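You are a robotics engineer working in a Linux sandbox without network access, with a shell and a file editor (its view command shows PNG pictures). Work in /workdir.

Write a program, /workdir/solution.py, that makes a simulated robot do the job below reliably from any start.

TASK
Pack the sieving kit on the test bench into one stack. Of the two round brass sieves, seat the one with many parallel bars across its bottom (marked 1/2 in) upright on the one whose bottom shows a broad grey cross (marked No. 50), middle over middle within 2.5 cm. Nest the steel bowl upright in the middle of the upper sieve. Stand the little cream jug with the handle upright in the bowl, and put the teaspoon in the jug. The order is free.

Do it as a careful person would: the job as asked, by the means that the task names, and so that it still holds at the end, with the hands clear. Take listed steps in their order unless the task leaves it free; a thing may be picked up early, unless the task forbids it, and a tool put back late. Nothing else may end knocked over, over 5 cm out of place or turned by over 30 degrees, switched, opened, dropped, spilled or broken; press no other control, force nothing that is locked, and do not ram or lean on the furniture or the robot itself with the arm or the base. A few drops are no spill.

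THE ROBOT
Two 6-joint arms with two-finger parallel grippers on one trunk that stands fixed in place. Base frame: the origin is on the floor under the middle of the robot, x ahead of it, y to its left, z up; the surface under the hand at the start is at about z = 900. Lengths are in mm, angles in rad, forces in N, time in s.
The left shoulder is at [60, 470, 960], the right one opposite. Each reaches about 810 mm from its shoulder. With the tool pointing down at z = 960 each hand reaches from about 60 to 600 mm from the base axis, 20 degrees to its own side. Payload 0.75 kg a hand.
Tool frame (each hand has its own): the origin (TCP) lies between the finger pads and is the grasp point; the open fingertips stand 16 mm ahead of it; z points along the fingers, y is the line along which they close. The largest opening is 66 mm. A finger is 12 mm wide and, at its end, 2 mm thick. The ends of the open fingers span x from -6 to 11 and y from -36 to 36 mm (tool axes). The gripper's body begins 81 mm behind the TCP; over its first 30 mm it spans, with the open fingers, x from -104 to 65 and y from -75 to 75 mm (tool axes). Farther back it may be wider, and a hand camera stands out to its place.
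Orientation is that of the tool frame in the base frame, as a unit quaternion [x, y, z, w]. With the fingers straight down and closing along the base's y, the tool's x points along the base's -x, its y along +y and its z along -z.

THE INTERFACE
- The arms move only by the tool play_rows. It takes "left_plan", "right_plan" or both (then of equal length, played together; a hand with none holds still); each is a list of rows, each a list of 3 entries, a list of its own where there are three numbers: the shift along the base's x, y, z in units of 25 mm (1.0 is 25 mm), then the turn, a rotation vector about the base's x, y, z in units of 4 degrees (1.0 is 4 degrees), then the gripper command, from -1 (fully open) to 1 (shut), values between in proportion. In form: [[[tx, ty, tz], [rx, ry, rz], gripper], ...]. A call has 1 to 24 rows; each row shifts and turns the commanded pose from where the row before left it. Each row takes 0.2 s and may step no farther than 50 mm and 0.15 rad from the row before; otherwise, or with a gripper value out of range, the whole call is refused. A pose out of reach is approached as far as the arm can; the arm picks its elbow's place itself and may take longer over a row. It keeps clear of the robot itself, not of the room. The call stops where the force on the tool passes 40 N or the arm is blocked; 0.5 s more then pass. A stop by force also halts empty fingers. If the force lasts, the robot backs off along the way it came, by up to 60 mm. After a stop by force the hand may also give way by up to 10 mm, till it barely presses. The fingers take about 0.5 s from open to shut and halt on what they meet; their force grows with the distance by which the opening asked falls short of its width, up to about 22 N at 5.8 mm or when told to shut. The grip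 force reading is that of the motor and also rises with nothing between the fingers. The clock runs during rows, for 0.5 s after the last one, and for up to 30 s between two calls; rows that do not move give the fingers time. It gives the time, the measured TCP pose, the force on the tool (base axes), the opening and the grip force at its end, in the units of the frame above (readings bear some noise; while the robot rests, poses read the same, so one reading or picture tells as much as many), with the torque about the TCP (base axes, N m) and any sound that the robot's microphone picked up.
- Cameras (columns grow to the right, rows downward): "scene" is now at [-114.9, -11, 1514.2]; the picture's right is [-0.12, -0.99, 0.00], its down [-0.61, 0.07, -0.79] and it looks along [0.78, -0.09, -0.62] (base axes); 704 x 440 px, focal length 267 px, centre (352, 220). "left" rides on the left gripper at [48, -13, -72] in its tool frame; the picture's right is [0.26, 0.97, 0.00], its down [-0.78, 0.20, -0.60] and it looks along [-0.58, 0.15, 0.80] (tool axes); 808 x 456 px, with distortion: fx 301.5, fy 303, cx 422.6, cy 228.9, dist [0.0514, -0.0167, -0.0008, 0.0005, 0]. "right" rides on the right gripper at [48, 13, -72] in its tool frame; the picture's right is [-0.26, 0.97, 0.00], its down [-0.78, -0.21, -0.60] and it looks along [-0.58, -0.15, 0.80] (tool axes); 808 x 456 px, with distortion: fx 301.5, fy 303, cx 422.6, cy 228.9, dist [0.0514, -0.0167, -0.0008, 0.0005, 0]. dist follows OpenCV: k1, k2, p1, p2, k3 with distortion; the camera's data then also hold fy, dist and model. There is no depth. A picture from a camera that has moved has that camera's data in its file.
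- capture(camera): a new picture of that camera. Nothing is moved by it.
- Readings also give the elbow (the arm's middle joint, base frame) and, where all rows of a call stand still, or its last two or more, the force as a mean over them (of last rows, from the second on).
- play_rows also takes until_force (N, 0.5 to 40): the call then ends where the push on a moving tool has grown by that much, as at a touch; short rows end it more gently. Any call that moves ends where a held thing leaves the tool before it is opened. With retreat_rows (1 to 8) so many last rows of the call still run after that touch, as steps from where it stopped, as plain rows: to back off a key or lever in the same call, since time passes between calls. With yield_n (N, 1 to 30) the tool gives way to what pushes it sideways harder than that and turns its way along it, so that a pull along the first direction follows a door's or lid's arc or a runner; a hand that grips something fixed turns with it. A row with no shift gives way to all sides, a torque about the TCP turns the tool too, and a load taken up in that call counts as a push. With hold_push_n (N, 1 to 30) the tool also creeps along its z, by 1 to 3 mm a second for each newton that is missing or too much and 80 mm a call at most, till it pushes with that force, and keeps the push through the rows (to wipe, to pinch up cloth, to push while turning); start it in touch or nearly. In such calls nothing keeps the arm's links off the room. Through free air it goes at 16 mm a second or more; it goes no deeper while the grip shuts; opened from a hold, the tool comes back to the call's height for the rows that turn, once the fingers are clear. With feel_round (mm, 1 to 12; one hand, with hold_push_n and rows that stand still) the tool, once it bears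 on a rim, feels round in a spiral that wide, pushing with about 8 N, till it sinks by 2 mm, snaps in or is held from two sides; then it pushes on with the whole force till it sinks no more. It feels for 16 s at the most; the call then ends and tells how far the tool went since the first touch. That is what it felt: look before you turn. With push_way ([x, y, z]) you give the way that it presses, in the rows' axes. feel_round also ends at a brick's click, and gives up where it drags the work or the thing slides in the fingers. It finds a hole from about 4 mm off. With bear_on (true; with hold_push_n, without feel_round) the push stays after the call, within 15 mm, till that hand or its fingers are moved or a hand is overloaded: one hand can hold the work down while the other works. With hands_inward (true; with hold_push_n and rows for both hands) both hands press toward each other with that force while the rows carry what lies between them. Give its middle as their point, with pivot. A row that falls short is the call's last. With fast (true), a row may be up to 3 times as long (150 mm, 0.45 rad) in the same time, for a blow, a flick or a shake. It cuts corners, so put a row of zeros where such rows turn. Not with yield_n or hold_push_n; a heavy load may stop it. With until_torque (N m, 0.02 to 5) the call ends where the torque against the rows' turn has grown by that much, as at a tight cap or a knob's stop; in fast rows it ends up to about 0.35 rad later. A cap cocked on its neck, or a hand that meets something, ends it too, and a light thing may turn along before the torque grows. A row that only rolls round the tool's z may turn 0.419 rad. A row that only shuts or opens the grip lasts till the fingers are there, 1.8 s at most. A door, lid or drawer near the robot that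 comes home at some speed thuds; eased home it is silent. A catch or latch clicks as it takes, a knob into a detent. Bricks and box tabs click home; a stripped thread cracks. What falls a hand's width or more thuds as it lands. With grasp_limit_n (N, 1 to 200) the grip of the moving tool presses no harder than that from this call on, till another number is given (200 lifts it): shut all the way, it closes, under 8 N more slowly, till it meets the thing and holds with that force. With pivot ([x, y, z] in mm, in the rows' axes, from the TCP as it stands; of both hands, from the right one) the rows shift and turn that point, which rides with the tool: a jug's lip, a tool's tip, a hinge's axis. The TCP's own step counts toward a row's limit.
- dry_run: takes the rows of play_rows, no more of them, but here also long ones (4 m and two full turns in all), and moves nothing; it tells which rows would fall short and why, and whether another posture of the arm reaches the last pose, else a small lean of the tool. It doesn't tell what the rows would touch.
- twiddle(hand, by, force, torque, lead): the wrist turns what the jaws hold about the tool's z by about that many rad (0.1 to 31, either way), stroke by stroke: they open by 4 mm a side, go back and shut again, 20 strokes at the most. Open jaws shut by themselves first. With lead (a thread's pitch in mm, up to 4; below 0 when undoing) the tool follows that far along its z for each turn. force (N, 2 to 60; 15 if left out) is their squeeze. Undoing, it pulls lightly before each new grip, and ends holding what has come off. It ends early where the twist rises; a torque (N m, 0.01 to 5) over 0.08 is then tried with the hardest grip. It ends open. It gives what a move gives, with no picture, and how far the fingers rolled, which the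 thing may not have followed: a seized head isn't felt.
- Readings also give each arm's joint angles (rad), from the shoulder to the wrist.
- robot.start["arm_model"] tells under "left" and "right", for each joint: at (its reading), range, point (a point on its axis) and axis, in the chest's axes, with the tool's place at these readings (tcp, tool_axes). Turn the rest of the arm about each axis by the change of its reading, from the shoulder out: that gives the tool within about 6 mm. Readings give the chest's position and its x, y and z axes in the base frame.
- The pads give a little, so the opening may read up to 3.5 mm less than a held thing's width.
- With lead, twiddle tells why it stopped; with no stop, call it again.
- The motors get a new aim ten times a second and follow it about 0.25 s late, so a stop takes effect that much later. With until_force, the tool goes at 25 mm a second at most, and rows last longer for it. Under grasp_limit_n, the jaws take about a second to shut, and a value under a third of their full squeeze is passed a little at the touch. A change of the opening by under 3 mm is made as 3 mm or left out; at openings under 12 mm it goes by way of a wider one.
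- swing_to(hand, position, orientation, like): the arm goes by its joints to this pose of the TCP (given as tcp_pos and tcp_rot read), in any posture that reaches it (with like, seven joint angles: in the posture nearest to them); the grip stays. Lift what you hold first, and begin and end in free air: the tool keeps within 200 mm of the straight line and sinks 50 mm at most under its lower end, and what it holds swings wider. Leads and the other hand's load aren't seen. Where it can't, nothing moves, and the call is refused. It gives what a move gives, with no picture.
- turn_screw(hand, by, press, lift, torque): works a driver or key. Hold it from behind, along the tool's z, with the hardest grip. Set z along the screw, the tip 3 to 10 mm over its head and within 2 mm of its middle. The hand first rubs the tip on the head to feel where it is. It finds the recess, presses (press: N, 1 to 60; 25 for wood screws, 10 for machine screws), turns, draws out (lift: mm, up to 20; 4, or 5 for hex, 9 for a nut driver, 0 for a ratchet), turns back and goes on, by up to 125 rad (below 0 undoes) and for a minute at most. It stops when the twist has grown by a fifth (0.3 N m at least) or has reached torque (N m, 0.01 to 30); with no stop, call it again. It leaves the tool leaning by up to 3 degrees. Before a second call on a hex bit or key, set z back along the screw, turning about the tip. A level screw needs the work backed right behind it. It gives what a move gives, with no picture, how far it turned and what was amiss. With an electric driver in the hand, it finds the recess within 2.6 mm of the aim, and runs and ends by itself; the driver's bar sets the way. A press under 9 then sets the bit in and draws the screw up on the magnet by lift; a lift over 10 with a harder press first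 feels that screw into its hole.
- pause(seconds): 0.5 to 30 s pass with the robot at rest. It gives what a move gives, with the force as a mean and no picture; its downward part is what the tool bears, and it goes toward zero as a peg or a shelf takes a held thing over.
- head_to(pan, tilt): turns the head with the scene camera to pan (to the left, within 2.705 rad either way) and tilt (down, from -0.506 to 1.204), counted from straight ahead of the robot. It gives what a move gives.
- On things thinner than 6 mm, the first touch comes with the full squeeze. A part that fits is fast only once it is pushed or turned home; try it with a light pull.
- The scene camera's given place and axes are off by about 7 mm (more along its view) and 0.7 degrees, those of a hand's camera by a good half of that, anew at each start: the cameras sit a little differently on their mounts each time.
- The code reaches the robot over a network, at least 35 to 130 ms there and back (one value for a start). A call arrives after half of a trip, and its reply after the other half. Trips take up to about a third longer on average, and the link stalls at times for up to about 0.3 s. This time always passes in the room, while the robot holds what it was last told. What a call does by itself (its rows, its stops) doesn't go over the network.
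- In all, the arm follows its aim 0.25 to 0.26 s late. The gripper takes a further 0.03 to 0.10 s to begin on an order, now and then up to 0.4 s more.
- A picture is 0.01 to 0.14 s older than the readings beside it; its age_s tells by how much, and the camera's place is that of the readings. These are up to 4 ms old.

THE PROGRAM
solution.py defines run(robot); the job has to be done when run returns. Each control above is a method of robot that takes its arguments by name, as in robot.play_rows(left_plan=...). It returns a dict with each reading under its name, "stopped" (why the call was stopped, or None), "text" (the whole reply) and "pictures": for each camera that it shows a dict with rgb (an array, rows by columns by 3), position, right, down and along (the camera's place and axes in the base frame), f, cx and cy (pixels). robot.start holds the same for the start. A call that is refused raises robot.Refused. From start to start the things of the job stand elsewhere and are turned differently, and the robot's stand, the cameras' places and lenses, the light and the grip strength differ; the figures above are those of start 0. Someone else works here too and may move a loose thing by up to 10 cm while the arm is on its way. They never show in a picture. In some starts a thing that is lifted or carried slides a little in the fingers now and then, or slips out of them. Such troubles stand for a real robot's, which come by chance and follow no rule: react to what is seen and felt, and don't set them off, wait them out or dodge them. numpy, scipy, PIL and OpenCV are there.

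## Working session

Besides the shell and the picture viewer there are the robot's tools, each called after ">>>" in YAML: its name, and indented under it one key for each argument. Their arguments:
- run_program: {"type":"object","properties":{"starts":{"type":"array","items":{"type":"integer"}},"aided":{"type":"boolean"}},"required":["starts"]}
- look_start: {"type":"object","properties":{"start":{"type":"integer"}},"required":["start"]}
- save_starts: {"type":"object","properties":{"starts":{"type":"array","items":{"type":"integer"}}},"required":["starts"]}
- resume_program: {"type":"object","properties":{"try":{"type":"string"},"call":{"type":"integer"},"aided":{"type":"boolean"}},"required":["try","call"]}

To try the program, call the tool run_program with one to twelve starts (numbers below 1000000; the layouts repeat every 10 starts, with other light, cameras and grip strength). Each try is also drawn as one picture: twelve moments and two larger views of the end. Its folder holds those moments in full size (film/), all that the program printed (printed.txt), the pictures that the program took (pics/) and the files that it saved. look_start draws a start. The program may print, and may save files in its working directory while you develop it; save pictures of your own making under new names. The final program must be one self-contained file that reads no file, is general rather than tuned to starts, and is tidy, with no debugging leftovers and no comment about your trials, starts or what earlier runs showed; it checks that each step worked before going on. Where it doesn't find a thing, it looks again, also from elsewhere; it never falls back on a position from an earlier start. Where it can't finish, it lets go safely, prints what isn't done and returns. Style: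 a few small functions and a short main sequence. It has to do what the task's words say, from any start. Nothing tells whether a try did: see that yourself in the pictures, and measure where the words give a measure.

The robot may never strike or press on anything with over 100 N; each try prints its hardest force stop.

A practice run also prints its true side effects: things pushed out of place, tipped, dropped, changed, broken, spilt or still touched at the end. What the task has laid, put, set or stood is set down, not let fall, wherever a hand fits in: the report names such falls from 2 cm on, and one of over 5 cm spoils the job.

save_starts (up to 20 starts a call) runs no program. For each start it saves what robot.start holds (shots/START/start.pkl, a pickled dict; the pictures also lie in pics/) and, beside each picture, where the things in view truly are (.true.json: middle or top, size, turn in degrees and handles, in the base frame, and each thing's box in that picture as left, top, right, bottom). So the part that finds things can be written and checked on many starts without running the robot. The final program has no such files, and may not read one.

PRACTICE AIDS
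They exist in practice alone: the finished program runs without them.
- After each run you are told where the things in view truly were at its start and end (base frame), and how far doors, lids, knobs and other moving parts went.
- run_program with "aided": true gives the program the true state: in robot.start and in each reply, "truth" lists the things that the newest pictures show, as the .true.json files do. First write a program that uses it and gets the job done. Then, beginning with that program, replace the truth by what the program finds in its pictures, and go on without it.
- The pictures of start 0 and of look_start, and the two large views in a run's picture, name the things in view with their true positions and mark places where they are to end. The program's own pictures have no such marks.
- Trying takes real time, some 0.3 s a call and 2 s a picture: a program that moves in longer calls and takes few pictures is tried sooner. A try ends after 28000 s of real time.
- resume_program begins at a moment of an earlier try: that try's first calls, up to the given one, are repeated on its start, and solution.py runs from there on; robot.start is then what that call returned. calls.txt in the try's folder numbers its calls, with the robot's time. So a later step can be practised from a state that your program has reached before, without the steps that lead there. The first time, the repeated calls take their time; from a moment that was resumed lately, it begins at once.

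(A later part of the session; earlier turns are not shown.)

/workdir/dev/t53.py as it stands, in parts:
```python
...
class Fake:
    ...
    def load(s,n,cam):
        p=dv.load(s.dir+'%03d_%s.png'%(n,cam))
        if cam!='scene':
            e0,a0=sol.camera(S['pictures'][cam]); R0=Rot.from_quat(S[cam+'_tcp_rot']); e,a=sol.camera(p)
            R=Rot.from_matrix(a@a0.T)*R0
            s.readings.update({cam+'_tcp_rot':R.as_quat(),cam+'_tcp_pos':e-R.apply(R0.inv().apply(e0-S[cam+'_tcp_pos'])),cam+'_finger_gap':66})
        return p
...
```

```bash
cd /workdir; sed -n 520,952p dev/sol.py
```

```text
    def path(self, to, turn, step):
        swing = (self.yaw(to, turn) - self.yaw(self.at, self.turn)) * UP
        slant = (Rot.from_rotvec(-swing) * turn * self.turn.inv()).as_rotvec()
        count = 1 + int(max(np.linalg.norm(to - self.at) / step, (abs(swing[2]) + np.linalg.norm(slant)) / 0.14))
        shares = np.linspace(0, 1, count + 1)[:, None]
        turns = Rot.from_rotvec(shares * swing) * Rot.from_rotvec(shares * slant)
        spins = self.skew.inv().apply((turns[1:] * turns[:-1].inv()).as_rotvec(degrees=True))
        return [[list((to - self.at) / count / 25), list(spin / 4), 1 - self.opening / 33] for spin in spins]

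    def play(self, rows, **options):
        for k in range(0, len(rows), 24):
            self.readings.update(self.robot.play_rows(**{self.name + '_plan': rows[k:k + 24]}, **options))
            if self.readings['stopped']:
                raise Setback(self.readings['stopped'])

    def go(self, to, turn=None, within=np.inf, step=35, opening=None):
        """Moves straight, and makes up for what the soft joints leave undone till it is within so many mm."""
        turn = self.turn if turn is None else turn
        self.opening = self.opening if opening is None else opening
        for _ in range(4):
            self.play(self.path(to, turn, step))
            if np.linalg.norm(to - self.at) < within and (turn * self.turn.inv()).magnitude() < within / 100:
                return

    def bring(self, pose, **options):
        """Moves the held thing to this pose."""
        turn = attitude(pose) * self.load[1].inv()
        self.go(pose[:3] - turn.apply(self.load[0]), turn, **options)
        if self.gap < EMPTY:
            raise Setback('the fingers are empty')

    def rest(self, rows, opening=None, **options):
        self.opening = self.opening if opening is None else opening
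        self.play([[[0, 0, 0], [0, 0, 0], 1 - self.opening / 33]] * rows, **options)

    def touch_down(self, opening=None):
        """Sinks until the tool, or what it holds, bears on something."""
        self.rest(14, opening, hold_push_n=5, push_way=[0, 0, -1])

    def park(self):
        home, self.shift = self.shoulder + [190, 0, 200], np.zeros(3)
        if self.at[2] < 1070:
            self.go(np.r_[self.at[:2], 1090])
        if apart(self.at, home) > 30:
            self.go(home, DOWN, step=45, opening=66)

    def view(self, picture, seat, hidden=()):
        eye, axes = camera(picture)
        eye = self.at + self.skew.apply(eye + self.shift - self.at) + self.turn.apply(seat)
        return View(picture, eye, self.skew.as_matrix() @ axes, (6, 3, 1.2, 18), hidden)

    def calibrate(self, picture):
        """Finds the camera's seat from the open fingers' outline, which stays put from picture to picture."""
        view = self.view(picture, np.zeros(3))
        self.finger_edges.append(view.edges)
        view.edges = np.mean(self.finger_edges, 0)
        steps = np.r_[np.linspace(0, 1, 13, False), np.linspace(1, 2, 6, False), np.linspace(2, 3, 14)]
        edge = np.stack([np.interp(steps, range(4), axis) for axis in self.finger.T], -1)
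        outline, axes = np.stack([edge, edge * [1, -1, 1]]), self.turn.as_matrix().T

        def score(seats, level):
            return view.along((outline - seats[:, None, None]) @ axes + self.at, level).mean((1, 2))

        self.seat = max((climb(score, start, [5, 5, 5]) for start in (self.seat, 0 * UP)), key=lambda fit: fit[1])[0]

    def look(self):
        picture = self.robot.capture(camera=self.name)['pictures'][self.name]
        if self.gap > 64 and len(self.finger_edges) < 4:
            self.calibrate(picture)
        bulk = self.finger_bulk + [0, self.gap / 2, 0]
        return self.view(picture, self.seat, [self.at + self.turn.apply(bulk * [1, side, 1]) for side in (1, -1)])

    def sight(self, shape, pose, reach, **doubt):
        """Finds a standing vessel, and corrects the readings so that they have it upright at this pose."""
        view = self.look()
        seen = find([view], shape, upright(pose), reach, **doubt)
        level = leaning(seen).inv()
        if (level * self.skew).magnitude() > 0.25:
            raise Setback(f'the {shape.name} does not stand upright')
        self.skew = level * self.skew
        self.shift = self.shift + pose[:3] - self.at - level.apply(seen[:3] - self.at)
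        return view


def follow(views, shape, pose):
    """Where a standing vessel is now, should someone have moved it."""
    return find(views, shape, pose, 108, stray=3, rise=0.1, lean=0.001)


def unmoved(views, shape, pose):
    now = follow(views, shape, pose)
    if apart(now, pose) > 15:
        raise Setback(f'the {shape.name} has been moved')
    return now


class Watch:
    """The head's camera and the free hand's camera, brought into agreement on the vessel that takes a thing."""

    def __init__(self, arm, shape, pose):
        self.arm, self.shape, self.pose = arm, shape, pose
        self.empty = self.aim()

    def aim(self):
        way = bearing(self.pose[:3] - self.arm.shoulder)
        squint = np.copysign(0.17, self.arm.shoulder[1])
        self.arm.go(np.r_[self.pose[:2], BENCH + 230] - 280 * heading(way), tool(way - squint, 0.4), within=20)
        view = head_view(self.arm.robot)
        self.pose = follow([view], self.shape, self.pose)
        rise, lean = (3, 0.005) if self.shape is JUG else (10, 0.06)
        return view, self.arm.sight(self.shape, self.pose, 60, stray=25, rise=rise, lean=lean, least=0.35)

    def look(self):
        """Both views, once it is sure that the vessel still stands where it stood."""
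        views = [head_view(self.arm.robot), self.arm.look()]
        self.pose = unmoved(views, self.shape, self.pose)
        return views

    def changes(self, views):
        return [view.since(empty) for view, empty in zip(views, self.empty)]

    def place(self, fit, height=0):
        """The pose that fit stands for, which is counted from the vessel's foot."""
        return raised(upright(self.pose) + fit, height)


# Choosing a grip

class Grip(namedtuple('Grip', 'offset tilt lean opening')):
    """How a hand holds a thing: the TCP's offset from its foot (forward, left, up) and the tool's slant."""

    def pose(self, foot, yaw):
        return foot[:3] + Rot.from_rotvec(yaw * UP).apply(self.offset), tool(yaw, self.tilt, self.lean)


def rim_grips(radius, height, lean, opening):
    return [Grip((0, side * radius, height), tilt, -side * lean, opening)
            for side, tilt in itertools.product((1, -1), np.radians([0, 15, 30, 42]))]


# The jug is safest with its belly in the fingers; a tilted tool reaches farther, but the bowl's rim keeps it higher.
GRIPS = {BARS: rim_grips(99, 30, 0.17, 40), BOWL: rim_grips(74, 53, 0.31, 36),
         JUG: [Grip((-1, 0, height), np.radians(tilt), 0, 66)
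               for tilt, height in ((25, 28), (30, 32), (35, 39), (40, 46), (45, 51), (50, 56))]}


class Pinch(namedtuple('Pinch', 'along most slant', defaults=(BROAD, np.inf, Rot.identity()))):
    """How a hand takes the spoon, with the scoop behind the fingers: where, with what tilt at most, and how slanted."""

    def pose(self, arm, spoon, gain=1):
        at = np.r_[spoon[:2], BENCH + 17] + self.along * heading(spoon[5])
        out = bearing(at - arm.shoulder)
        twist = np.clip(wrapped(spoon[5] + np.pi - out), -2.8, 2.8)
        tilt = np.interp(apart(at, arm.shoulder), (560, 630), (0.25, 0.55)) * np.cos(twist)
        return at, self.slant * tool(out + twist, gain * min(tilt, self.most))


def obstacles(where, but):
    """The other things as upright cylinders: the middle of each top, and its radius."""
    tops = {shape: [(pose[:3] + shape.height * UP, shape.radius)] for shape, pose in where.items() if shape is not but}
    return sum(tops.values(), [(where[JUG][:3] + 46 * heading(where[JUG][5]) + 62 * UP, 10)])


def awkwardness(arm, grip, foot, yaw, rise, near):
    """A cost for stretching, twisting, coming from the bench's crowded back, or nearing the obstacles."""
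    at, turn = grip.pose(foot, yaw)
    half = grip.opening / 2
    hull = np.array([(5, half + 3, 15), (12, half + 10, -5), (-8, half + 10, -5), (18, half + 18, -25),
                     (-15, half + 18, -25), (27, half + 27, -55), (-27, half + 27, -55), (28, 77, -81), (-28, 77, -81),
                     (28, 40, -81), (-28, 40, -81), (28, 0, -81), (-28, 0, -81), (62, 20, -72), (-115, 30, -100)])
    points = at + turn.apply(np.r_[hull, hull * [1, -1, 1]])
    depths = [np.minimum(radius - apart(points, top), top[2] - points[:, 2]).max() + 8 for top, radius in near]
    stretch = np.linalg.norm(at + rise * UP - turn.apply(WRIST * UP) - arm.shoulder - arm.shift) - REACH
    twist = wrapped(yaw - bearing(at - arm.shoulder))
    behind = (at[0] - foot[0] + apart(at, foot)) / 30
    strain = max(stretch / 4, stretch - 18, 0) + twist ** 2 / 2 + twist ** 6 / 50
    return max([0] + depths) / 2 + strain + behind + 3 * grip.tilt + grip.offset[2] / 5


def plan(arm, shape, grips, where, goal, carry):
    """The best grip, with the yaws for taking the vessel and setting it down; no finger may meet the jug's handle."""
    def best_yaw(grip, foot, near=(), handle=0):
        yaws = np.radians(np.arange(-180, 180, 10))
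        costs = [awkwardness(arm, grip, foot, yaw, max(carry - foot[2], RETREAT), near) for yaw in yaws]
        return min(zip(costs + handle * np.sin(yaws - foot[5]) ** 12, yaws))

    near, handle = obstacles(where, but=shape), 24 if shape is JUG else 0
    options = [(best_yaw(grip, where[shape], near, handle), best_yaw(grip, goal), grip) for grip in grips]
    take, put, grip = min(options, key=lambda option: option[0][0] + option[1][0])
    return grip, take[1], put[1]


# The steps

def come_down(arm, at, turn):
    arm.go(at + 50 * UP, turn)
    arm.go(at, turn, within=12)


def approach(arm, shape, pose, yaw, tilt):
    """Looks at a vessel from nearby, and brings the arm into agreement with the head's camera on it."""
    back, height = (120 * np.sin(tilt), 45 + 120 * np.cos(tilt)) if shape is JUG else (85 + 100 * tilt, 170)
    come_down(arm, pose[:3] - back * heading(yaw) + height * UP, tool(yaw, tilt))
    view = head_view(arm.robot)
    if not arm.hides(view, pose):
        unmoved([view], shape, pose)
    arm.sight(shape, pose, 60, stray=25, rise=10, lean=0.06, least=0.35)


def close_on(arm, shape, pose, narrowest, widest):
    arm.rest(4, opening=0, grasp_limit_n=200)
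    if not narrowest < arm.gap < widest:
        raise Setback(f'the fingers missed the {shape.name}')
    arm.held = pose


def take_vessel(arm, shape, pose, grip, yaw):
    approach(arm, shape, pose, yaw, grip.tilt)
    at, turn = grip.pose(pose, yaw)
    ready = (93 - grip.offset[2]) / np.cos(grip.tilt) if shape is JUG else 45
    arm.go(at - turn.apply((ready + 10 if shape is JUG else 100) * UP), turn, within=10)
    arm.sight(shape, pose, 28, stray=10, rise=4, lean=0.015)
    for share, within in ((1, 3 if shape is JUG else 6), (0.65, np.inf), (0.3, np.inf), (0, 6)):
        arm.go(at - turn.apply(share * ready * UP), turn, within, step=12, opening=grip.opening)
    close_on(arm, shape, pose, *((52, 70) if shape is JUG else (1, 10)))


def sight_spoon(arm, pose, pinch):
    """Finds the lying spoon with the hand's camera: first all of it, then its handle from close by."""
    at, turn = pinch.pose(arm, pose, gain=1.7)
    come_down(arm, pose[:3] - turn.apply([-48, 0, 143]), turn)
    pose = find([arm.look()], LYING, pose, 108, rise=4, lean=0.01, ways=np.radians(np.arange(-16, 17, 4)), least=0.12)
    at, turn = pinch._replace(along=BROAD).pose(arm, pose)
    arm.go(at + 85 * UP, turn, opening=28)
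    arm.go(at + 35 * UP, turn, within=6, step=15)
    across = heading(pose[5] + np.pi / 2)
    flat = upright(np.r_[pose[:2], BENCH], pose[5])
    seen = find([arm.look()], HANDLE, flat, 12, stray=6, rise=0.5, lean=0.001, least=0.45)
    return upright(pose[:3] + across * ((seen - pose)[:3] @ across), seen[5])


def take_spoon(arm, pose, pinch):
    at, turn = pinch.pose(arm, sight_spoon(arm, pose, pinch))
    if apart(at, arm.at) > 20:
        arm.go(at + 50 * UP, turn)
    arm.go(at + 22 * UP, turn, within=4, opening=24)
    arm.go(at + 12 * UP, turn)
    arm.touch_down()
    arm.go(np.r_[at[:2], arm.at[2]], turn)
    arm.touch_down(opening=14)  # narrower, in case a finger rests on the spoon's neighbour
    yaw = arm.yaw(at, turn)
    pose = upright(arm.at + pinch.along * heading(yaw) - 16 * UP, yaw + np.pi)
    close_on(arm, SPOON, pose, 4 if pinch.along == BROAD else EMPTY, 11)


def lift(arm, height):
    arm.bring(np.r_[arm.held[:2], height, arm.held[3:]], within=15, step=15)


def let_go(arm):
    arm.rest(3, opening=min(arm.gap + 22, 66))
    arm.load, start, turn = None, arm.at, arm.turn
    for distance in (30, RETREAT):
        arm.go(start + distance * UP, turn, step=15)


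def deliver(arm, watch, carry, lower):
    """Lifts the held thing and lowers it into place, anew after a setback; failing that, puts it back."""
    origin = arm.held
    for attempt in range(4):
        try:
            lift(arm, carry)
            if attempt:
                watch.aim()
            return lower()
        except Setback as setback:
            if arm.gap < EMPTY:
                raise
            print(f'Lifting again: {setback}')
    lift(arm, carry + 40)
    for height in (carry + 40 - origin[2], 40, 15):
        arm.bring(raised(origin, height), step=20)
    raise Setback(f'the {watch.shape.name} would not take the thing')


def lower_spoon(arm, watch, fit):
    for height in (115, 92):
        arm.bring(watch.place(fit, height), within=8, step=20)
        views = watch.look()
        arm.held = find_pinched(views, watch.changes(views), arm.held)
    arm.bring(watch.place(fit, 85), within=4)
    for height in (60, 30, 0):
        arm.bring(watch.place(fit, height), step=12)
    if np.linalg.norm((find(watch.changes(watch.look()), HANDLE, arm.held, 16, stray=5) - watch.place(fit))[:3]) > 25:
        raise Setback('the teaspoon has not gone into the jug')


def lower_vessel(arm, watch, shape, fit):
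    near = dict(reach=32, stray=5 if shape is JUG else 10, least=0.16)
    wide = near if shape is JUG else dict(reach=42, stray=15, rise=10, lean=0.1)
    top = arm.held[2] - watch.place(fit)[2]
    for heights, doubt in (((top,), wide), ((top / 2 + 15, 30), near)):
        for height in heights:
            arm.bring(watch.place(fit, height), step=15)
        arm.held = find(watch.look(), shape, arm.held, **doubt)
    arm.bring(watch.place(fit, 15), step=12)
    arm.touch_down()
    arm.held = find(watch.look(), shape, arm.held, **near)
    if np.linalg.norm((arm.held - watch.place(fit))[:3]) > 10:
        raise Setback(f'the {shape.name} does not sit in the middle')


def shift_spoon(arm, pose, pile):
    """Takes the spoon by its arched neck, leaning away from the pile, and lays it where a hand has room."""
    take_spoon(arm, pose, Pinch(NECK, slant=Rot.from_rotvec(0.3 * heading(bearing(pose - pile) + np.pi / 2))))
    lift(arm, BENCH + 25)
    arm.bring(np.r_[pile[0], pile[1] + np.copysign(260, arm.shoulder[1]), BENCH + 25, arm.held[3:]], step=20)
    arm.touch_down()
    let_go(arm)


def put_spoon(arm, watcher, where, spoon, perhaps_in):
    """Gives whether the spoon is in the jug. A jug on the stack asks for a steep pinch, to keep the camera off it."""
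    piled = where[BARS][2] > BENCH + 1
    sieve, pinch = (BARS, Pinch(most=0)) if piled else (CROSS, Pinch())
    Watch(watcher, sieve, where[sieve])  # levels the watcher, for which the jug is too small
    watch = Watch(watcher, JUG, where[JUG])
    yaw = bearing(watch.pose[:3] - arm.shoulder) + 0.4
    approach(arm, JUG, watch.pose, yaw, np.interp(apart(watch.pose, arm.shoulder), (540, 660), (0.4, 0.85)))
    if perhaps_in and spoon_shows(arm.look(), watch.pose, 0.42):
        return True
    at, _ = pinch.pose(arm, spoon)
    if piled and (apart(at, where[sieve]) < 195 or apart(at, arm.shoulder) > 560):
        shift_spoon(arm, spoon, where[sieve])
        return False
    take_spoon(arm, spoon, pinch)
    fit = np.r_[15 * heading(yaw) + 78 * UP, 1.36 * heading(yaw - np.pi / 2)[:2], yaw + np.pi]
    deliver(arm, watch, watch.pose[2] + 130, lambda: lower_spoon(arm, watch, fit))
    let_go(arm)
    arm.park()
    return spoon_stands(watch.changes(watch.look()), watch.pose)


def stack(arm, watcher, where, shape, base, jolted):
    watch = Watch(watcher, base, where[base])
    carry = BENCH + {BARS: 90, BOWL: 160, JUG: 145}[shape]
    seat = upright((shape.level - base.level) * UP)
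    arm.shift = watcher.shift  # a first guess at how the head's camera is off
    grips = GRIPS[JUG][-1:] if jolted and shape is JUG else GRIPS[shape]  # the last clears a spoon leaning any way
    grip, take, put = plan(arm, shape, grips, where, watch.place(seat), carry)
    take_vessel(arm, shape, where[shape], grip, take)
    way = arm.held[5] + put - take
    fit = seat + upright((-4 if shape is JUG else 0) * heading(way), way)
    deliver(arm, watch, carry, lambda: lower_vessel(arm, watch, shape, fit))
    let_go(arm)


def stand_up(arm, pose, pile):
    """Pinches the fallen jug lightly at its mouth and swings it upright where it lay, leaning away from the pile."""
    def go(ahead, height, swing, within=np.inf):
        turn = Rot.from_rotvec(swing * heading(pose[5] - np.pi / 2)) * tool(yaw + wrapped(2 * (pose[5] - yaw)) / 2)
        arm.go(pose[:3] + ahead * heading(pose[5]) + height * UP, turn, within, step=12)

    out = bearing(pose[:3] - arm.shoulder)
    yaw = out + wrapped(2 * (pose[5] - out)) / 2
    come_down(arm, pose[:3] - 80 * heading(yaw) + 150 * UP, tool(yaw))
    ways = np.radians([-15, 0, 15, 165, 180, 195])
    pose = find([arm.look()], FALLEN, pose, 44, stray=25, rise=10, lean=0.001, ways=ways, least=0.5)
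    go(28, 110, 0, within=6)
    pose = find([arm.look()], FALLEN, pose, 20, stray=10, rise=5, lean=0.001, least=0.3)
    first = 0.3 * np.cos(pose[5] - bearing(pile - pose)) - 0.3
    for height, within in ((75, 3), (55, np.inf), (35, 5)):
        go(29, height, first, within)
    arm.rest(9, opening=0, grasp_limit_n=7)
    for ahead, height, swing in ((15, 65, 0.4), (0, 80, 0.8), (-10, 68, 1.15)):
        go(ahead, height, first + swing)
    let_go(arm)


def withdraw(arm):
    """Sets down whatever the hand holds, lets go and parks."""
    height = np.inf
    while arm.load and arm.gap > EMPTY and arm.at[2] < height - 5:
        height = arm.at[2]
        arm.touch_down()
    if arm.opening == 0:
        let_go(arm)
    arm.park()


def survey(robot, arms, misses):
    """A view of the whole bench with the hands clear; after each miss it is taken from elsewhere."""
    for arm in arms:
        withdraw(arm)
    robot.head_to(pan=[-0.1, -0.3, 0.1][misses % 3], tilt=0.8)
    return head_view(robot)


def nearest_first(arms, pose):
    return sorted(arms, key=lambda arm: apart(arm.shoulder, pose))


def run(robot):
    readings = dict(robot.start)
    arms = [Arm(robot, name, readings) for name in ('left', 'right')]
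    steps, spoon_in, jolted, tried, misses = STACK, False, False, [], 0
    for _ in range(20):
        try:
            view = survey(robot, arms, misses)
            where = scan_vessels(view)
            steps = [(shape, base) for shape, base in STACK if not seated(where[shape], where[base])]
            if jolted and not steps:
                spoon_in, jolted = spoon_in and spoon_shows(view, where[JUG], 0.17), False
            fallen = scan_fallen(view, where) if jolted else None
            if fallen is not None:
                stand_up(nearest_first(arms, fallen)[0], fallen, where[CROSS])
            elif not spoon_in and len(tried) < (FIRST if steps else 10):
                tried.append(scan_spoon(view, where, tried))
                spoon_in = put_spoon(*nearest_first(arms, tried[-1]), where, tried[-1], perhaps_in=len(tried) > 1)
            elif steps:
                stack(*nearest_first(arms, where[steps[0][0]]), where, *steps[0], jolted)
            else:
                break
            misses = 0
        except (Setback, robot.Refused) as setback:
            print(f'Looking again: {setback}')
            jolted, misses = jolted or steps == [(JUG, BOWL)], misses + 1
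    for arm in arms:
        with suppress(Setback, robot.Refused):
            withdraw(arm)
    for shape, base in steps + [(SPOON, JUG)] * (jolted or not spoon_in):
        print(f'Not done: the {shape.name} has not been seen in the {base.name}')
```

```bash
cd /workdir; cat dev/spy.py; cat dev/one.py; ls runs | tail -20; ls runs/076_start242 | head -20
```

```text
"""dev only: runs sol.run with logging patched in"""
import sys, traceback, pickle, numpy as np, cv2, sol, dv
from tap import Tap
R=None; VIEWS=[]; FINDS=[]; LAST={}
def truth(shape,near):
    key={'No':'sieve','1/':'sieve','bo':'weighing bowl','ju':'jug','te':'teaspoon','fa':'jug'}[shape.name[:2]]
    T=[t for t in (R.truth or []) if key in t['name']]
    if not T: return None
    def foot(t):
        c=np.array(t['centre'],float)
        if key=='teaspoon': return c
        c[2]-=t['size'][2]/2
        if key=='jug': c-=13.5*sol.heading(np.radians(t['yaw']))
        return c
    t=min(T,key=lambda t:np.linalg.norm(foot(t)-near[:3])); return foot(t),t
def patch():
    vi=sol.View.__init__
    def init(s,picture,eye,axes,blurs,hidden=()):
        vi(s,picture,eye,axes,blurs,hidden); s.n=R.n; s.fits=[]; s.blurs=blurs; s.hidden=hidden; s.cam=R.cam; s.truth=R.truth
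    sol.View.__init__=init
    bf=sol.best_fit
    def best_fit(*a,**k):
        r=bf(*a,**k); LAST['r']=r; return r
    sol.best_fit=best_fit
    def report(kind,views,shape,guess,k):
        pose,q=LAST['r']; t=truth(shape,pose)
        p=pose[:3]+(sol.attitude(pose).apply([0,0,7]) if isinstance(shape,sol.Spoon) else 0)
        print('   ',kind,[v.cam[0]+str(v.n) for v in views],shape.name,'q%.2f'%q,pose[:3].round().astype(int),'' if guess is None else 'd%s'%(pose[:3]-guess[:3]).round().astype(int),'lean',np.degrees(pose[3:]).round().astype(int),
              '' if t is None else 'ERR %s true %s tilt %s yaw %s'%((p-t[0]).round().astype(int),t[0].round().astype(int),t[1]['tilt'],t[1]['yaw']))
        for v in views:
            v.fits.append((shape,pose))
            cv2.imwrite('v%03d%s.jpg'%(v.n,v.cam[0]),dv.overlay(v,v.fits,2 if v.cam=='scene' else 1,(170,120,540,330) if v.cam=='scene' else None,str(v.n)))
        FINDS.append(dict(kind=kind,views=[dict(n=v.n,cam=v.cam,eye=v.eye.copy(),axes=v.axes,blurs=v.blurs,hidden=v.hidden) for v in views],shape=shape.name,guess=guess,k=k,pose=pose,q=q,truth=t))
    fd=sol.find
    def find(views,shape,guess,reach,**k):
        try: return fd(views,shape,guess,reach,**k)
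        finally: report('find',views,shape,guess,dict(k,reach=reach))
    sol.find=find
    sc=sol.scan; Q={}
    def scan(view,shape,*a):
        r=sc(view,shape,*a); Q[tuple(r[0][:3])]=r[1]; print('    .scan',shape.name[:4],r[0][:3].round(),'q%.2f'%r[1]); return r
    sol.scan=scan
    sv=sol.scan_vessels
    def scan_vessels(view):
        w=sv(view)
        for shape,pose in w.items(): LAST['r']=(pose,Q[tuple(pose[:3])]); report('scan',[view],shape,None,{})
        return w
    sol.scan_vessels=scan_vessels
    sg=sol.Arm.sight
    def sight(s,*a,**k):
        r=sg(s,*a,**k); print('      shift',s.shift.round(),'skew',s.skew.as_rotvec(degrees=True).round(1)); return r
    sol.Arm.sight=sight
    def loud(name,fmt=None):
        f=getattr(sol,name,None)
        if f is None: return
        def g(*a,**k):
            if fmt is None: print('==',name,[x.name for x in a if isinstance(x,(sol.Arm,sol.Vessel))])
            r=f(*a,**k)
            if fmt: print('   ',name,fmt(r))
            return r
        setattr(sol,name,g)
    loud('plan',lambda r:(r[0].offset,np.degrees([r[0].tilt,r[1],r[2]]).round()))
    loud('scan_spoon',lambda p:(int(p[0]),int(p[1]),int(np.degrees(p[5]))))
    ss=sol.spoon_stands
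    def stands(views,jug,*a,**k):
        r=ss(views,jug,*a,**k); report('stands',views,sol.HANDLE,None,dict(jug=jug)); return r
    sol.spoon_stands=stands
    fp=sol.find_pinched; ac=sol.accepted
    def accepted(shape,pose,q,*a): LAST['r']=(pose,q); return ac(shape,pose,q,*a)
    sol.accepted=accepted
    def pinched(views,changes,guess):
        try: return fp(views,changes,guess)
        finally: report('pinched',views,sol.SPOON,guess,{})
    sol.find_pinched=pinched
    for n in('shift_spoon','take_spoon','stand_up','put_spoon','stack','let_go','survey'): loud(n)
    si=sol.Setback.__init__
    def setback(s,*a): si(s,*a); print('!! SETBACK',a); LAST.setdefault('setbacks',[]).append('#%d %s'%(R.n,str(a[0])[-60:]))
    sol.Setback.__init__=setback
def run(robot):
    global R
    R=Tap(robot)
    if len(R.start.get('pictures',{}))<3: R.start=dict(R.start,pictures={c:robot.capture(camera=c)['pictures'][c] for c in('left','right')})
    out=open('notes.txt','w',buffering=1); so=sys.stdout; sys.stdout=out; patch()
    if any('spoon' in t['name'] and t['centre'][2]>950 for t in R.truth or []): sol.put_spoon=lambda *a,**k: True
    try: sol.run(R)
    except Exception: print('\n'.join(l for l in traceback.format_exc().split('\n') if 'File' in l or not l.startswith(' '))[-700:]); print(traceback.format_exc().split('\n')[-2][:150],file=so)
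    sys.stdout=so
    if LAST.get('setbacks'): print(LAST['setbacks'])
    R.save(); pickle.dump(FINDS,open('finds.pkl','wb'))
"""dev: the real program with logging, ended after so many rounds"""
import spy, sol
def run(robot, rounds=1):
    sv=sol.survey; st=dict(n=0)
    class End(Exception): pass
    def survey(*a):
        st['n']+=1
        if st['n']>rounds: sv(*a); raise End
        return sv(*a)
    sol.survey=survey
    spy.run(robot)
069_start229
069_start230
069_start231
070_start232
070_start233
070_start234
070_start235
070_start236
070_start237
071_start235
072_start235
073_start234
074_start235
075_start234
076_start240
076_start242
076_start243
076_start244
076_start245
076_start247
calls.txt
film
film.png
finds.pkl
log.pkl
notes.txt
pics
printed.txt
solution.py
v004s.jpg
v006s.jpg
v007r.jpg
v010s.jpg
v011l.jpg
v013l.jpg
v023s.jpg
v024r.jpg
v027s.jpg
v028r.jpg
v031s.jpg
```

```bash
cd /workdir; grep -nE "==|SETBACK|scan_spoon" runs/076_start242/notes.txt | cut -c1-120 | sed -n 1,70p
```

```text
1:== survey []
16:== stack ['left', 'right', '1/2 in sieve', 'No. 50 sieve']
49:== let_go ['left']
53:== survey []
69:== stack ['right', 'left', 'bowl', '1/2 in sieve']
89:!! SETBACK ('the fingers missed the bowl',)
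91:== survey []
93:== let_go ['right']
111:== stack ['right', 'left', 'bowl', '1/2 in sieve']
144:== let_go ['right']
148:== survey []
163:== stack ['right', 'left', 'jug', 'bowl']
183:!! SETBACK ('stopped in row 10 (right hand): the held thing left the tool; the commanded pose is now the measured on
185:== survey []
187:== let_go ['right']
205:== stand_up ['right']
219:== let_go ['right']
223:== survey []
239:== stack ['right', 'left', 'jug', 'bowl']
271:== let_go ['right']
275:== survey []
291:    scan_spoon (444, -165, 355)
292:== put_spoon ['right', 'left']
306:== shift_spoon ['right']
307:== take_spoon ['right']
314:!! SETBACK ('the teaspoon is not to be seen',)
317:== survey []
334:    scan_spoon (451, -165, 0)
335:== put_spoon ['right', 'left']
350:== shift_spoon ['right']
351:== take_spoon ['right']
358:!! SETBACK ('the teaspoon is not to be seen',)
361:== survey []
378:    scan_spoon (454, -165, 0)
379:== put_spoon ['right', 'left']
395:== shift_spoon ['right']
396:== take_spoon ['right']
402:!! SETBACK ('the teaspoon is not to be seen',)
405:== survey []
422:    scan_spoon (342, -466, 265)
423:== put_spoon ['right', 'left']
439:== take_spoon ['right']
442:!! SETBACK ('the teaspoon is not to be seen',)
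445:== survey []
461:    scan_spoon (451, -165, 0)
462:== put_spoon ['right', 'left']
478:== shift_spoon ['right']
479:== take_spoon ['right']
485:!! SETBACK ('the teaspoon is not to be seen',)
488:== survey []
505:    scan_spoon (454, -165, 0)
506:== put_spoon ['right', 'left']
522:== shift_spoon ['right']
523:== take_spoon ['right']
529:!! SETBACK ('the teaspoon is not to be seen',)
532:== survey []
549:    scan_spoon (342, -466, 265)
550:== put_spoon ['right', 'left']
566:== take_spoon ['right']
569:!! SETBACK ('the teaspoon is not to be seen',)
572:== survey []
588:    scan_spoon (325, 356, 95)
589:== put_spoon ['left', 'right']
603:== take_spoon ['left']
609:!! SETBACK ('stopped in row 4 (left hand): the force on the tool passed its limit at 47 N (the readings are from aft
611:== survey []
627:    scan_spoon (444, -165, 355)
628:== put_spoon ['right', 'left']
644:== shift_spoon ['right']
645:== take_spoon ['right']
```

```bash
cd /workdir; grep -nE "==|SETBACK|scan_spoon" runs/076_start247/notes.txt | cut -c1-120 | sed -n 1,45p
```

```text
1:== survey []
16:== stack ['left', 'right', '1/2 in sieve', 'No. 50 sieve']
36:!! SETBACK ('the fingers missed the 1/2 in sieve',)
38:== survey []
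39:== let_go ['left']
58:== stack ['left', 'right', '1/2 in sieve', 'No. 50 sieve']
91:== let_go ['left']
95:== survey []
111:== stack ['right', 'left', 'bowl', '1/2 in sieve']
144:== let_go ['right']
148:== survey []
163:== stack ['right', 'left', 'jug', 'bowl']
195:== let_go ['right']
199:== survey []
214:    scan_spoon (465, -119, 0)
215:== put_spoon ['right', 'left']
229:== shift_spoon ['right']
230:== take_spoon ['right']
236:!! SETBACK ('the teaspoon is not to be seen',)
239:== survey []
256:    scan_spoon (461, -119, 0)
257:== put_spoon ['right', 'left']
272:== shift_spoon ['right']
273:== take_spoon ['right']
282:!! SETBACK ('stopped in row 3 (right hand): the arm was blocked; the commanded pose is now the measured one',)
284:== survey []
299:    scan_spoon (465, -119, 0)
300:== put_spoon ['right', 'left']
318:== shift_spoon ['right']
319:== take_spoon ['right']
323:!! SETBACK ('stopped in row 3 (right hand): the arm was blocked; the commanded pose is now the measured one',)
325:== survey []
340:    scan_spoon (465, -119, 0)
341:== put_spoon ['right', 'left']
356:!! SETBACK ('the jug is not to be seen',)
359:== survey []
362:!! SETBACK ('stopped in row 23 (right hand): the arm was blocked; the commanded pose is now the measured one',)
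364:== survey []
378:    scan_spoon (465, -119, 0)
379:== put_spoon ['right', 'left']
394:!! SETBACK ('the jug is not to be seen',)
397:== survey []
412:    scan_spoon (465, -119, 0)
413:== put_spoon ['right', 'left']
428:!! SETBACK ('the jug is not to be seen',)
```

```bash
cd /workdir; sed -n 286,318p runs/076_start242/notes.txt | cut -c1-200; echo; sed -n 210,362p runs/076_start247/notes.txt | grep -v "\.scan" | cut -c1-200
```

```text
    .scan bowl [ 571. -315.  900.] q0.33
    scan ['s175'] No. 50 sieve q0.52 [439 -21 900]  lean [0 0 0] ERR [-3 -3  0] true [442 -18 900] tilt 0 yaw -85.0
    scan ['s175'] 1/2 in sieve q0.63 [435 -24 952]  lean [0 0 0] ERR [-8 -2  0] true [443 -22 952] tilt 0 yaw -5.0
    scan ['s175'] jug q0.55 [439 -18 958]  lean [  0   0 275] ERR [-7 -4 -2] true [446 -14 960] tilt 0 yaw -95.0
    scan ['s175'] bowl q0.70 [436 -22 956]  lean [0 0 0] ERR [-7 -3  0] true [443 -19 956] tilt 0 yaw -142.0
    scan_spoon (444, -165, 355)
== put_spoon ['right', 'left']
 #176 l d [  17 -271  -32] at [ 266  204 1127] F [-5  8 -8] gap 65.9  
    find ['s177'] 1/2 in sieve q0.58 [434 -24 952] d[-1  0  0] lean [0 0 0] ERR [-9 -2  0] true [443 -22 952] tilt 0 yaw -5.0
    find ['l178'] 1/2 in sieve q0.69 [451 -20 951] d[17  3 -1] lean [ 0 -1  0] ERR [ 8  2 -1] true [443 -22 952] tilt 0 yaw -5.0
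      shift [-15.  -5.   5.] skew [ 3.  -0.2 -0. ]
 #179 l d [16  4 -2] at [ 281  204 1129] F [-3  1  2] gap 65.9  
    find ['s180'] jug q0.55 [439 -18 958] d[0 0 0] lean [  0   0 275] ERR [-7 -4 -2] true [446 -14 960] tilt 0 yaw -95.0
    find ['l181'] jug q0.49 [437 -19 960] d[-2 -1  2] lean [0 0 0] ERR [-9 -5  1] true [446 -14 960] tilt 0 yaw -95.0
      shift [-13.  -4.   2.] skew [ 3.  -0.2 -0. ]
 #182 r d [169 392 -35] at [ 418  -84 1150] F [-16 -13 -13] gap 65.9  
 #183 r d [  1   3 -47] at [ 423  -76 1093] F [14 11  8] gap 65.9  
    find ['s184'] jug q0.54 [439 -18 958] d[0 0 0] lean [  0   0 275] ERR [-7 -4 -2] true [446 -14 960] tilt 0 yaw -95.0
    find ['r185'] jug q0.63 [450 -37 955] d[ 11 -19  -3] lean [-6 -1  0] ERR [  4 -24  -5] true [446 -14 960] tilt 0 yaw -95.0
      shift [-9.  6. -1.] skew [ 4.  -3.7 -0.1]
== shift_spoon ['right']
== take_spoon ['right']
 #186 r d [  35 -139    2] at [ 456 -212 1094] F [19 13  9] gap 65.9  
 #187 r d [  2  -3 -49] at [ 457 -218 1046] F [17 10  4] gap 65.9  
    find ['r188'] teaspoon q0.32 [ 469 -156  899] d[25  9 -1] lean [  0   0 359] ERR [ 9  9 -1] true [ 460 -165  907] tilt 0 yaw 0.0
 #189 r d [-20  57 -43] at [ 433 -168 1015] F [-13 -11  -5] gap 27.9  
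 #190 r d [  5   6 -62] at [ 440 -158  958] F [4 2 7] gap 27.9  
 #191 r d [-2 -4 -5] at [ 436 -160  951] F [2 1 6] gap 27.9  
!! SETBACK ('the teaspoon is not to be seen',)
    find ['r192'] teaspoon q0.40 [ 479 -167  900] d[ 10 -10   0] lean [  0   0 354] ERR [19 -2  0] true [ 460 -165  907] tilt 0 yaw 0.0
Looking again: the teaspoon is not to be seen
== survey []
 #193 l d [-32 266  33] at [ 249  468 1160] F [ -7  -1 -11] gap 65.9  

    scan ['s132'] No. 50 sieve q0.55 [481  35 900]  lean [0 0 0] ERR [-3 -5  0] true [484  40 900] tilt 0 yaw 89.0
    scan ['s132'] 1/2 in sieve q0.67 [480  34 952]  lean [0 0 0] ERR [-1 -3  0] true [481  37 952] tilt 0 yaw 144.0
    scan ['s132'] jug q0.66 [487  34 958]  lean [  0   0 240] ERR [ 4 -4 -2] true [483  38 960] tilt 0 yaw 21.0
    scan ['s132'] bowl q0.73 [483  35 956]  lean [0 0 0] ERR [-4 -4  0] true [487  39 956] tilt 0 yaw 106.0
    scan_spoon (465, -119, 0)
== put_spoon ['right', 'left']
 #133 l d [  36 -234  -32] at [ 283  242 1125] F [-6  7 -8] gap 65.5  
    find ['s134'] 1/2 in sieve q0.67 [479  34 952] d[-1  0  0] lean [0 0 0] ERR [-2 -3  0] true [481  37 952] tilt 0 yaw 144.0
    find ['l135'] 1/2 in sieve q0.64 [479  33 942] d[  0  -1 -10] lean [ 1 -1  0] ERR [ -2  -4 -10] true [481  37 952] tilt 0 yaw 144.0
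      shift [ 2.  3. 10.] skew [-2.3  4.5  0.1]
 #136 l d [  6 -10  -5] at [ 290  229 1121] F [-6  8 -4] gap 65.5  
    find ['s137'] jug q0.64 [485  34 958] d[-2  0  0] lean [  0   0 240] ERR [ 1 -4 -2] true [483  38 960] tilt 0 yaw 21.0
    find ['l138'] jug q0.50 [483  33 960] d[-2 -1  2] lean [0 0 0] ERR [-1 -5  1] true [483  38 960] tilt 0 yaw 21.0
      shift [4. 4. 8.] skew [-2.3  4.6  0.1]
 #139 r d [206 418 -42] at [ 456  -58 1128] F [-14  -9  -6] gap 66.1  
 #140 r d [  2   6 -46] at [ 460  -51 1090] F [2 0 6] gap 66.1  
    find ['s141'] jug q0.65 [485  35 958] d[0 1 0] lean [  0   0 240] ERR [ 1 -3 -2] true [483  38 960] tilt 0 yaw 21.0
    find ['r142'] jug q0.49 [491  19 965] d[  7 -15   7] lean [-2  2  0] ERR [  8 -19   6] true [483  38 960] tilt 0 yaw 21.0
      shift [-11.  11. -11.] skew [-5.  -7.6 -0.3]
== shift_spoon ['right']
== take_spoon ['right']
 #143 r d [  12 -124   15] at [ 473 -168 1086] F [18 11  7] gap 66.1  
 #144 r d [ -1  -7 -31] at [ 471 -175 1055] F [15 10  4] gap 66.1  
    find ['r145'] teaspoon q0.40 [ 472 -111  901] d[7 8 1] lean [ 0  0 -5] ERR [12  4  1] true [ 460 -115  907] tilt 0 yaw 0.0
 #146 r d [-28  56 -42] at [ 437 -126 1025] F [-13 -10  -5] gap 28.1  
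 #147 r d [  5   7 -62] at [ 443 -116  967] F [1 1 6] gap 28.1  
!! SETBACK ('the teaspoon is not to be seen',)
    find ['r148'] teaspoon q0.41 [ 479 -117  900] d[ 7 -6  0] lean [  0   0 -10] ERR [19 -2  0] true [ 460 -115  907] tilt 0 yaw 0.0
Looking again: the teaspoon is not to be seen
== survey []
 #149 l d [-40 244  37] at [ 252  470 1157] F [ -5  -1 -11] gap 65.5  
 #150 r d [  0   0 124] at [ 443 -115 1085] F [-15 -12  -8] gap 28.1  
 #151 r d [-185 -341   72] at [ 264 -454 1162] F [9 1 6] gap 66.1  
 #152 r d [ -8 -14   3] at [ 256 -470 1166] F [10  0  7] gap 66.1  
    scan ['s154'] No. 50 sieve q0.53 [479  35 900]  lean [0 0 0] ERR [-5 -5  0] true [484  40 900] tilt 0 yaw 89.0
    scan ['s154'] 1/2 in sieve q0.67 [479  33 952]  lean [0 0 0] ERR [-2 -4  0] true [481  37 952] tilt 0 yaw 144.0
    scan ['s154'] jug q0.66 [486  35 958]  lean [0 0 0] ERR [ 3 -3 -2] true [483  38 960] tilt 0 yaw 21.0
    scan ['s154'] bowl q0.74 [482  35 956]  lean [0 0 0] ERR [-5 -4  0] true [487  39 956] tilt 0 yaw 106.0
    scan_spoon (461, -119, 0)
== put_spoon ['right', 'left']
 #155 l d [  34 -236  -29] at [ 284  239 1130] F [-6  7 -6] gap 65.5  
    find ['s156'] 1/2 in sieve q0.67 [479  34 952] d[0 1 0] lean [0 0 0] ERR [-2 -3  0] true [481  37 952] tilt 0 yaw 144.0
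    find ['l157'] 1/2 in sieve q0.65 [477  31 942] d[ -1  -3 -10] lean [0 0 0] ERR [ -4  -6 -10] true [481  37 952] tilt 0 yaw 144.0
      shift [ 1.  3. 10.] skew [-2.4  4.5  0.1]
 #158 l d [ 5 -7 -9] at [ 289  229 1126] F [2 1 7] gap 65.5  
    find ['s159'] jug q0.65 [484  35 958] d[-2  0  0] lean [0 0 0] ERR [ 1 -3 -1] true [483  38 960] tilt 0 yaw 21.0
    find ['l160'] jug q0.48 [481  33 960] d[-3 -2  2] lean [0 0 0] ERR [-2 -5  1] true [483  38 960] tilt 0 yaw 21.0
      shift [4. 5. 7.] skew [-2.4  4.5  0.1]
 #161 r d [202 420 -33] at [ 455  -54 1125] F [-13 -11  -7] gap 66.1  
 #162 r d [  2   3 -43] at [ 457  -50 1086] F [2 0 6] gap 66.1  
    find ['s163'] jug q0.68 [484  36 958] d[0 1 0] lean [0 0 0] ERR [ 0 -2 -2] true [483  38 960] tilt 0 yaw 21.0
    find ['r164'] jug q0.48 [495  22 969] d[ 11 -12  11] lean [-1  0  0] ERR [ 12 -16   9] true [483  38 960] tilt 0 yaw 21.0
      shift [-12.  11. -11.] skew [-4.4 -7.7 -0.3]
    find ['r165'] jug q0.49 [484  34 958] d[0 0 0] lean [ 0  0 65] ERR [ 0 -4 -1] true [483  38 960] tilt 0 yaw 21.0
== shift_spoon ['right']
== take_spoon ['right']
 #166 r d [  12 -125   19] at [ 462 -105 1094] F [-7 -5  0] gap 66.1  
 #167 r d [  7 -70 -38] at [ 488 -152 1074] F [11  8 14] gap 66.1  
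 #168 r d [-19 -23 -19] at [ 497 -159 1074] F [11  7 14] gap 66.1  
 #169 r d [-28 -16 -19] at [ 497 -159 1074] F [11  7 11] gap 66.1  
 #170 r d [-28 -16 -19] at [ 497 -159 1074] F [ 9  6 12] gap 66.1  
    find ['r171'] teaspoon q0.46 [ 472 -113  901] d[10  6  1] lean [ 0  0 -3] ERR [12  2  1] true [ 460 -115  907] tilt 0 yaw 0.0
 #172 r d [-53  37 -61] at [ 497 -159 1074] F [ 9  6 10] gap 28.1  
 #173 r d [ -54   37 -111] at [ 498 -159 1071] F [-10  -7  -9] gap 28.1 the arm was blocked; the commanded pose is now the measured  
!! SETBACK ('stopped in row 3 (right hand): the arm was blocked; the commanded pose is now the measured one',)
Looking again: stopped in row 3 (right hand): the arm was blocked; the commanded pose is now the measured one
== survey []
 #174 l d [-39 242  39] at [ 250  467 1160] F [ -3  -1 -12] gap 65.5  
 #175 r d [-248 -311   88] at [ 498 -159 1069] F [-10  -8 -11] gap 66.1  
    scan ['s177'] No. 50 sieve q0.56 [482  34 900]  lean [0 0 0] ERR [-2 -6  0] true [484  40 900] tilt 0 yaw 89.0
    scan ['s177'] 1/2 in sieve q0.64 [481  33 952]  lean [0 0 0] ERR [ 0 -4  0] true [481  37 952] tilt 0 yaw 144.0
    scan ['s177'] jug q0.68 [487  34 958]  lean [0 0 0] ERR [ 4 -4 -2] true [483  38 960] tilt 0 yaw 21.0
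    scan ['s177'] bowl q0.72 [484  34 956]  lean [0 0 0] ERR [-3 -5  0] true [487  39 956] tilt 0 yaw 106.0
    scan_spoon (465, -119, 0)
== put_spoon ['right', 'left']
 #178 l d [  37 -233  -30] at [ 285  242 1131] F [-6  8 -8] gap 65.5  
    find ['s179'] 1/2 in sieve q0.65 [481  33 952] d[0 0 0] lean [0 0 0] ERR [ 0 -4  0] true [481  37 952] tilt 0 yaw 144.0
    find ['l180'] 1/2 in sieve q0.62 [478  31 942] d[ -3  -3 -10] lean [0 0 0] ERR [ -3  -6 -10] true [481  37 952] tilt 0 yaw 144.0
      shift [ 4.  4. 10.] skew [-2.7  5.   0.1]
 #181 l d [  1 -11 -12] at [ 288  227 1126] F [1 0 8] gap 65.5  
    find ['s182'] jug q0.67 [485  34 958] d[-2  0  0] lean [0 0 0] ERR [ 2 -4 -2] true [483  38 960] tilt 0 yaw 21.0
    find ['l183'] jug q0.47 [487  30 959] d[ 2 -4  1] lean [0 0 0] ERR [ 4 -8  0] true [483  38 960] tilt 0 yaw 21.0
      shift [2. 8. 9.] skew [-2.7  4.9  0.1]
 #184 r d [-40 107  68] at [ 498 -159 1066] F [ -6  -4 -11] gap 66.1  
 #185 r d [-40 107  17] at [ 497 -158 1062] F [ 0 -1 -7] gap 66.1  
 #186 r d [-39 106  20] at [ 496 -158 1062] F [ 1  0 -7] gap 66.1  
 #187 r d [-38 106  20] at [ 494 -157 1066] F [ 3  1 -1] gap 66.1  
 #188 r d [-35 105  16] at [ 493 -157 1066] F [-2 -1 -5] gap 66.1  
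    find ['s189'] jug q0.68 [485  34 958] d[0 0 0] lean [0 0 0] ERR [ 2 -4 -2] true [483  38 960] tilt 0 yaw 21.0
    find ['r190'] jug q0.40 [510  65 947] d[ 25  31 -11] lean [ 3 -4  0] ERR [ 27  27 -13] true [483  38 960] tilt 0 yaw 21.0
      shift [-16. -24.  25.] skew [-7.8 -3.7  0.1]
    find ['r191'] jug q0.43 [485  34 958] d[0 0 0] lean [  0   0 101] ERR [ 2 -4 -1] true [483  38 960] tilt 0 yaw 21.0
== shift_spoon ['right']
== take_spoon ['right']
 #192 r d [-16  17   3] at [ 494 -137 1084] F [5 2 5] gap 66.1  
 #193 r d [-18  -3 -66] at [ 500 -120 1085] F [4 2 7] gap 66.1  
 #194 r d [-23 -20 -66] at [ 500 -120 1085] F [ 1 -1  1] gap 66.1 the arm was blocked; the commanded pose is now the measured  
!! SETBACK ('stopped in row 3 (right hand): the arm was blocked; the commanded pose is now the measured one',)
Looking again: stopped in row 3 (right hand): the arm was blocked; the commanded pose is now the measured one
== survey []
 #195 l d [-38 244  37] at [ 249  468 1159] F [ -2   0 -10] gap 65.5  
 #196 r d [-250 -350   75] at [ 501 -121 1078] F [-10  -8 -12] gap 66.1  
    scan ['s198'] No. 50 sieve q0.55 [481  35 900]  lean [0 0 0] ERR [-3 -5  0] true [484  40 900] tilt 0 yaw 89.0
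    scan ['s198'] 1/2 in sieve q0.63 [480  33 952]  lean [0 0 0] ERR [-1 -4  0] true [481  37 952] tilt 0 yaw 144.0
    scan ['s198'] jug q0.68 [487  35 958]  lean [0 0 0] ERR [ 4 -3 -2] true [483  38 960] tilt 0 yaw 21.0
    scan ['s198'] bowl q0.69 [482  35 956]  lean [0 0 0] ERR [-5 -4  0] true [487  39 956] tilt 0 yaw 106.0
    scan_spoon (465, -119, 0)
== put_spoon ['right', 'left']
 #199 l d [  37 -234  -29] at [ 285  240 1131] F [-7  7 -9] gap 65.5  
    find ['s200'] 1/2 in sieve q0.64 [480  33 952] d[0 0 0] lean [0 0 0] ERR [-1 -4  0] true [481  37 952] tilt 0 yaw 144.0
    find ['l201'] 1/2 in sieve q0.62 [476  30 942] d[ -4  -3 -10] lean [-1  1  0] ERR [ -5  -7 -10] true [481  37 952] tilt 0 yaw 144.0
      shift [2. 1. 9.] skew [-2.2  4.1  0.1]
 #202 l d [  4  -6 -10] at [ 289  231 1126] F [0 0 7] gap 65.5  
    find ['s203'] jug q0.67 [485  35 958] d[-2  0  0] lean [0 0 0] ERR [ 2 -3 -2] true [483  38 960] tilt 0 yaw 21.0
    find ['l204'] jug q0.51 [483  32 960] d[-3 -3  2] lean [0 0 0] ERR [-1 -6  0] true [483  38 960] tilt 0 yaw 21.0
      shift [4. 4. 7.] skew [-2.1  4.1  0.1]
 #205 r d [-42  69  53] at [ 501 -120 1072] F [-4 -3 -9] gap 66.1  
 #206 r d [-42  68  10] at [ 500 -119 1073] F [ 0  1 -6] gap 66.1  
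 #207 r d [-41  68   9] at [ 499 -120 1071] F [-1 -2 -8] gap 66.1  
 #208 r d [-40  69  11] at [ 495 -122 1084] F [5 3 5] gap 66.1  
 #209 r d [-37  71  -2] at [ 496 -120 1070] F [ 0 -1 -8] gap 66.1  
    find ['s210'] jug q0.68 [485  35 958] d[0 0 0] lean [0 0 0] ERR [ 1 -3 -2] true [483  38 960] tilt 0 yaw 21.0
!! SETBACK ('the jug is not to be seen',)
    find ['r211'] jug q0.33 [500  29 952] d[15 -6 -6] lean [-1 -1  0] ERR [17 -9 -7] true [483  38 960] tilt 0 yaw 21.0
Looking again: the jug is not to be seen
== survey []
 #212 l d [-39 239  35] at [ 250  466 1155] F [ -4  -1 -10] gap 65.5  
 #213 r d [-245 -351   90] at [ 460 -411 1292] F [ -6   0 -11] gap 66.1 the arm was blocked; the commanded pose is now the measured  
!! SETBACK ('stopped in row 23 (right hand): the arm was blocked; the commanded pose is now the measured one',)
```

```bash
cd /workdir; cat dev/tap.py; python3 - <<'E'
import pickle,numpy as np
L=pickle.load(open('runs/076_start247/log.pkl','rb'))
print(type(L), len(L))
x=L[166] if isinstance(L,list) else None
print(type(x), x if not isinstance(x,(dict,tuple,list)) else (x.keys() if isinstance(x,dict) else [type(a) for a in x]))
E
```

```text
import numpy as np
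import pickle as _pickle
class Tap:
    jug=False
    def __init__(s,robot,verbose=True):
        s._r=robot; s.start=robot.start; s.Refused=robot.Refused; s.log=[('start',{},{k:v for k,v in robot.start.items() if k!='pictures'})]; s.verbose=verbose; s.truth=robot.start.get('truth'); s.n=0; s.cam='start'; s.t=0
    def __getattr__(s,k):
        def call(**kw):
            r=getattr(s._r,k)(**kw); s.n+=1
            s.log.append((k,kw,{a:b for a,b in r.items() if a!='pictures'}))
            if k=='capture':
                s.cam=kw['camera']
                if r.get('truth'): s.truth=r['truth']
            if k=='play_rows' and s.verbose:
                for h in('left','right'):
                    if h+'_plan' in kw:
                        P=kw[h+'_plan']; d=np.sum([p[0] for p in P],0)*25
                        extra=[l for l in r['text'].split('\n') if not any(l.startswith(q) for q in('time','left','right','chest','head','stop'))]
                        print(' #%d'%s.n,h[0],'PUSH %.1fs'%(r['time']-s.t) if 'hold_push_n' in kw else 'd',np.round(d).astype(int),'at',np.round(r[h+'_tcp_pos']).astype(int),'F',np.round(r[h+'_contact_force']).astype(int),'gap',r[h+'_finger_gap'],(r['stopped'] or '').split('): ')[-1][:60],extra or '',*([(np.round(t['centre']).astype(int).tolist(),t['tilt']) for t in r.get('truth') or [] if 'jug' in t['name'] or 'spoon' in t['name']] if Tap.jug and P[-1][2]>0.9 else []))
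            s.t=r.get('time',s.t)
            return r
        return call
    def save(s): _pickle.dump(s.log,open('log.pkl','wb'))
<class 'list'> 320
<class 'tuple'> [<class 'str'>, <class 'dict'>, <class 'dict'>]
```

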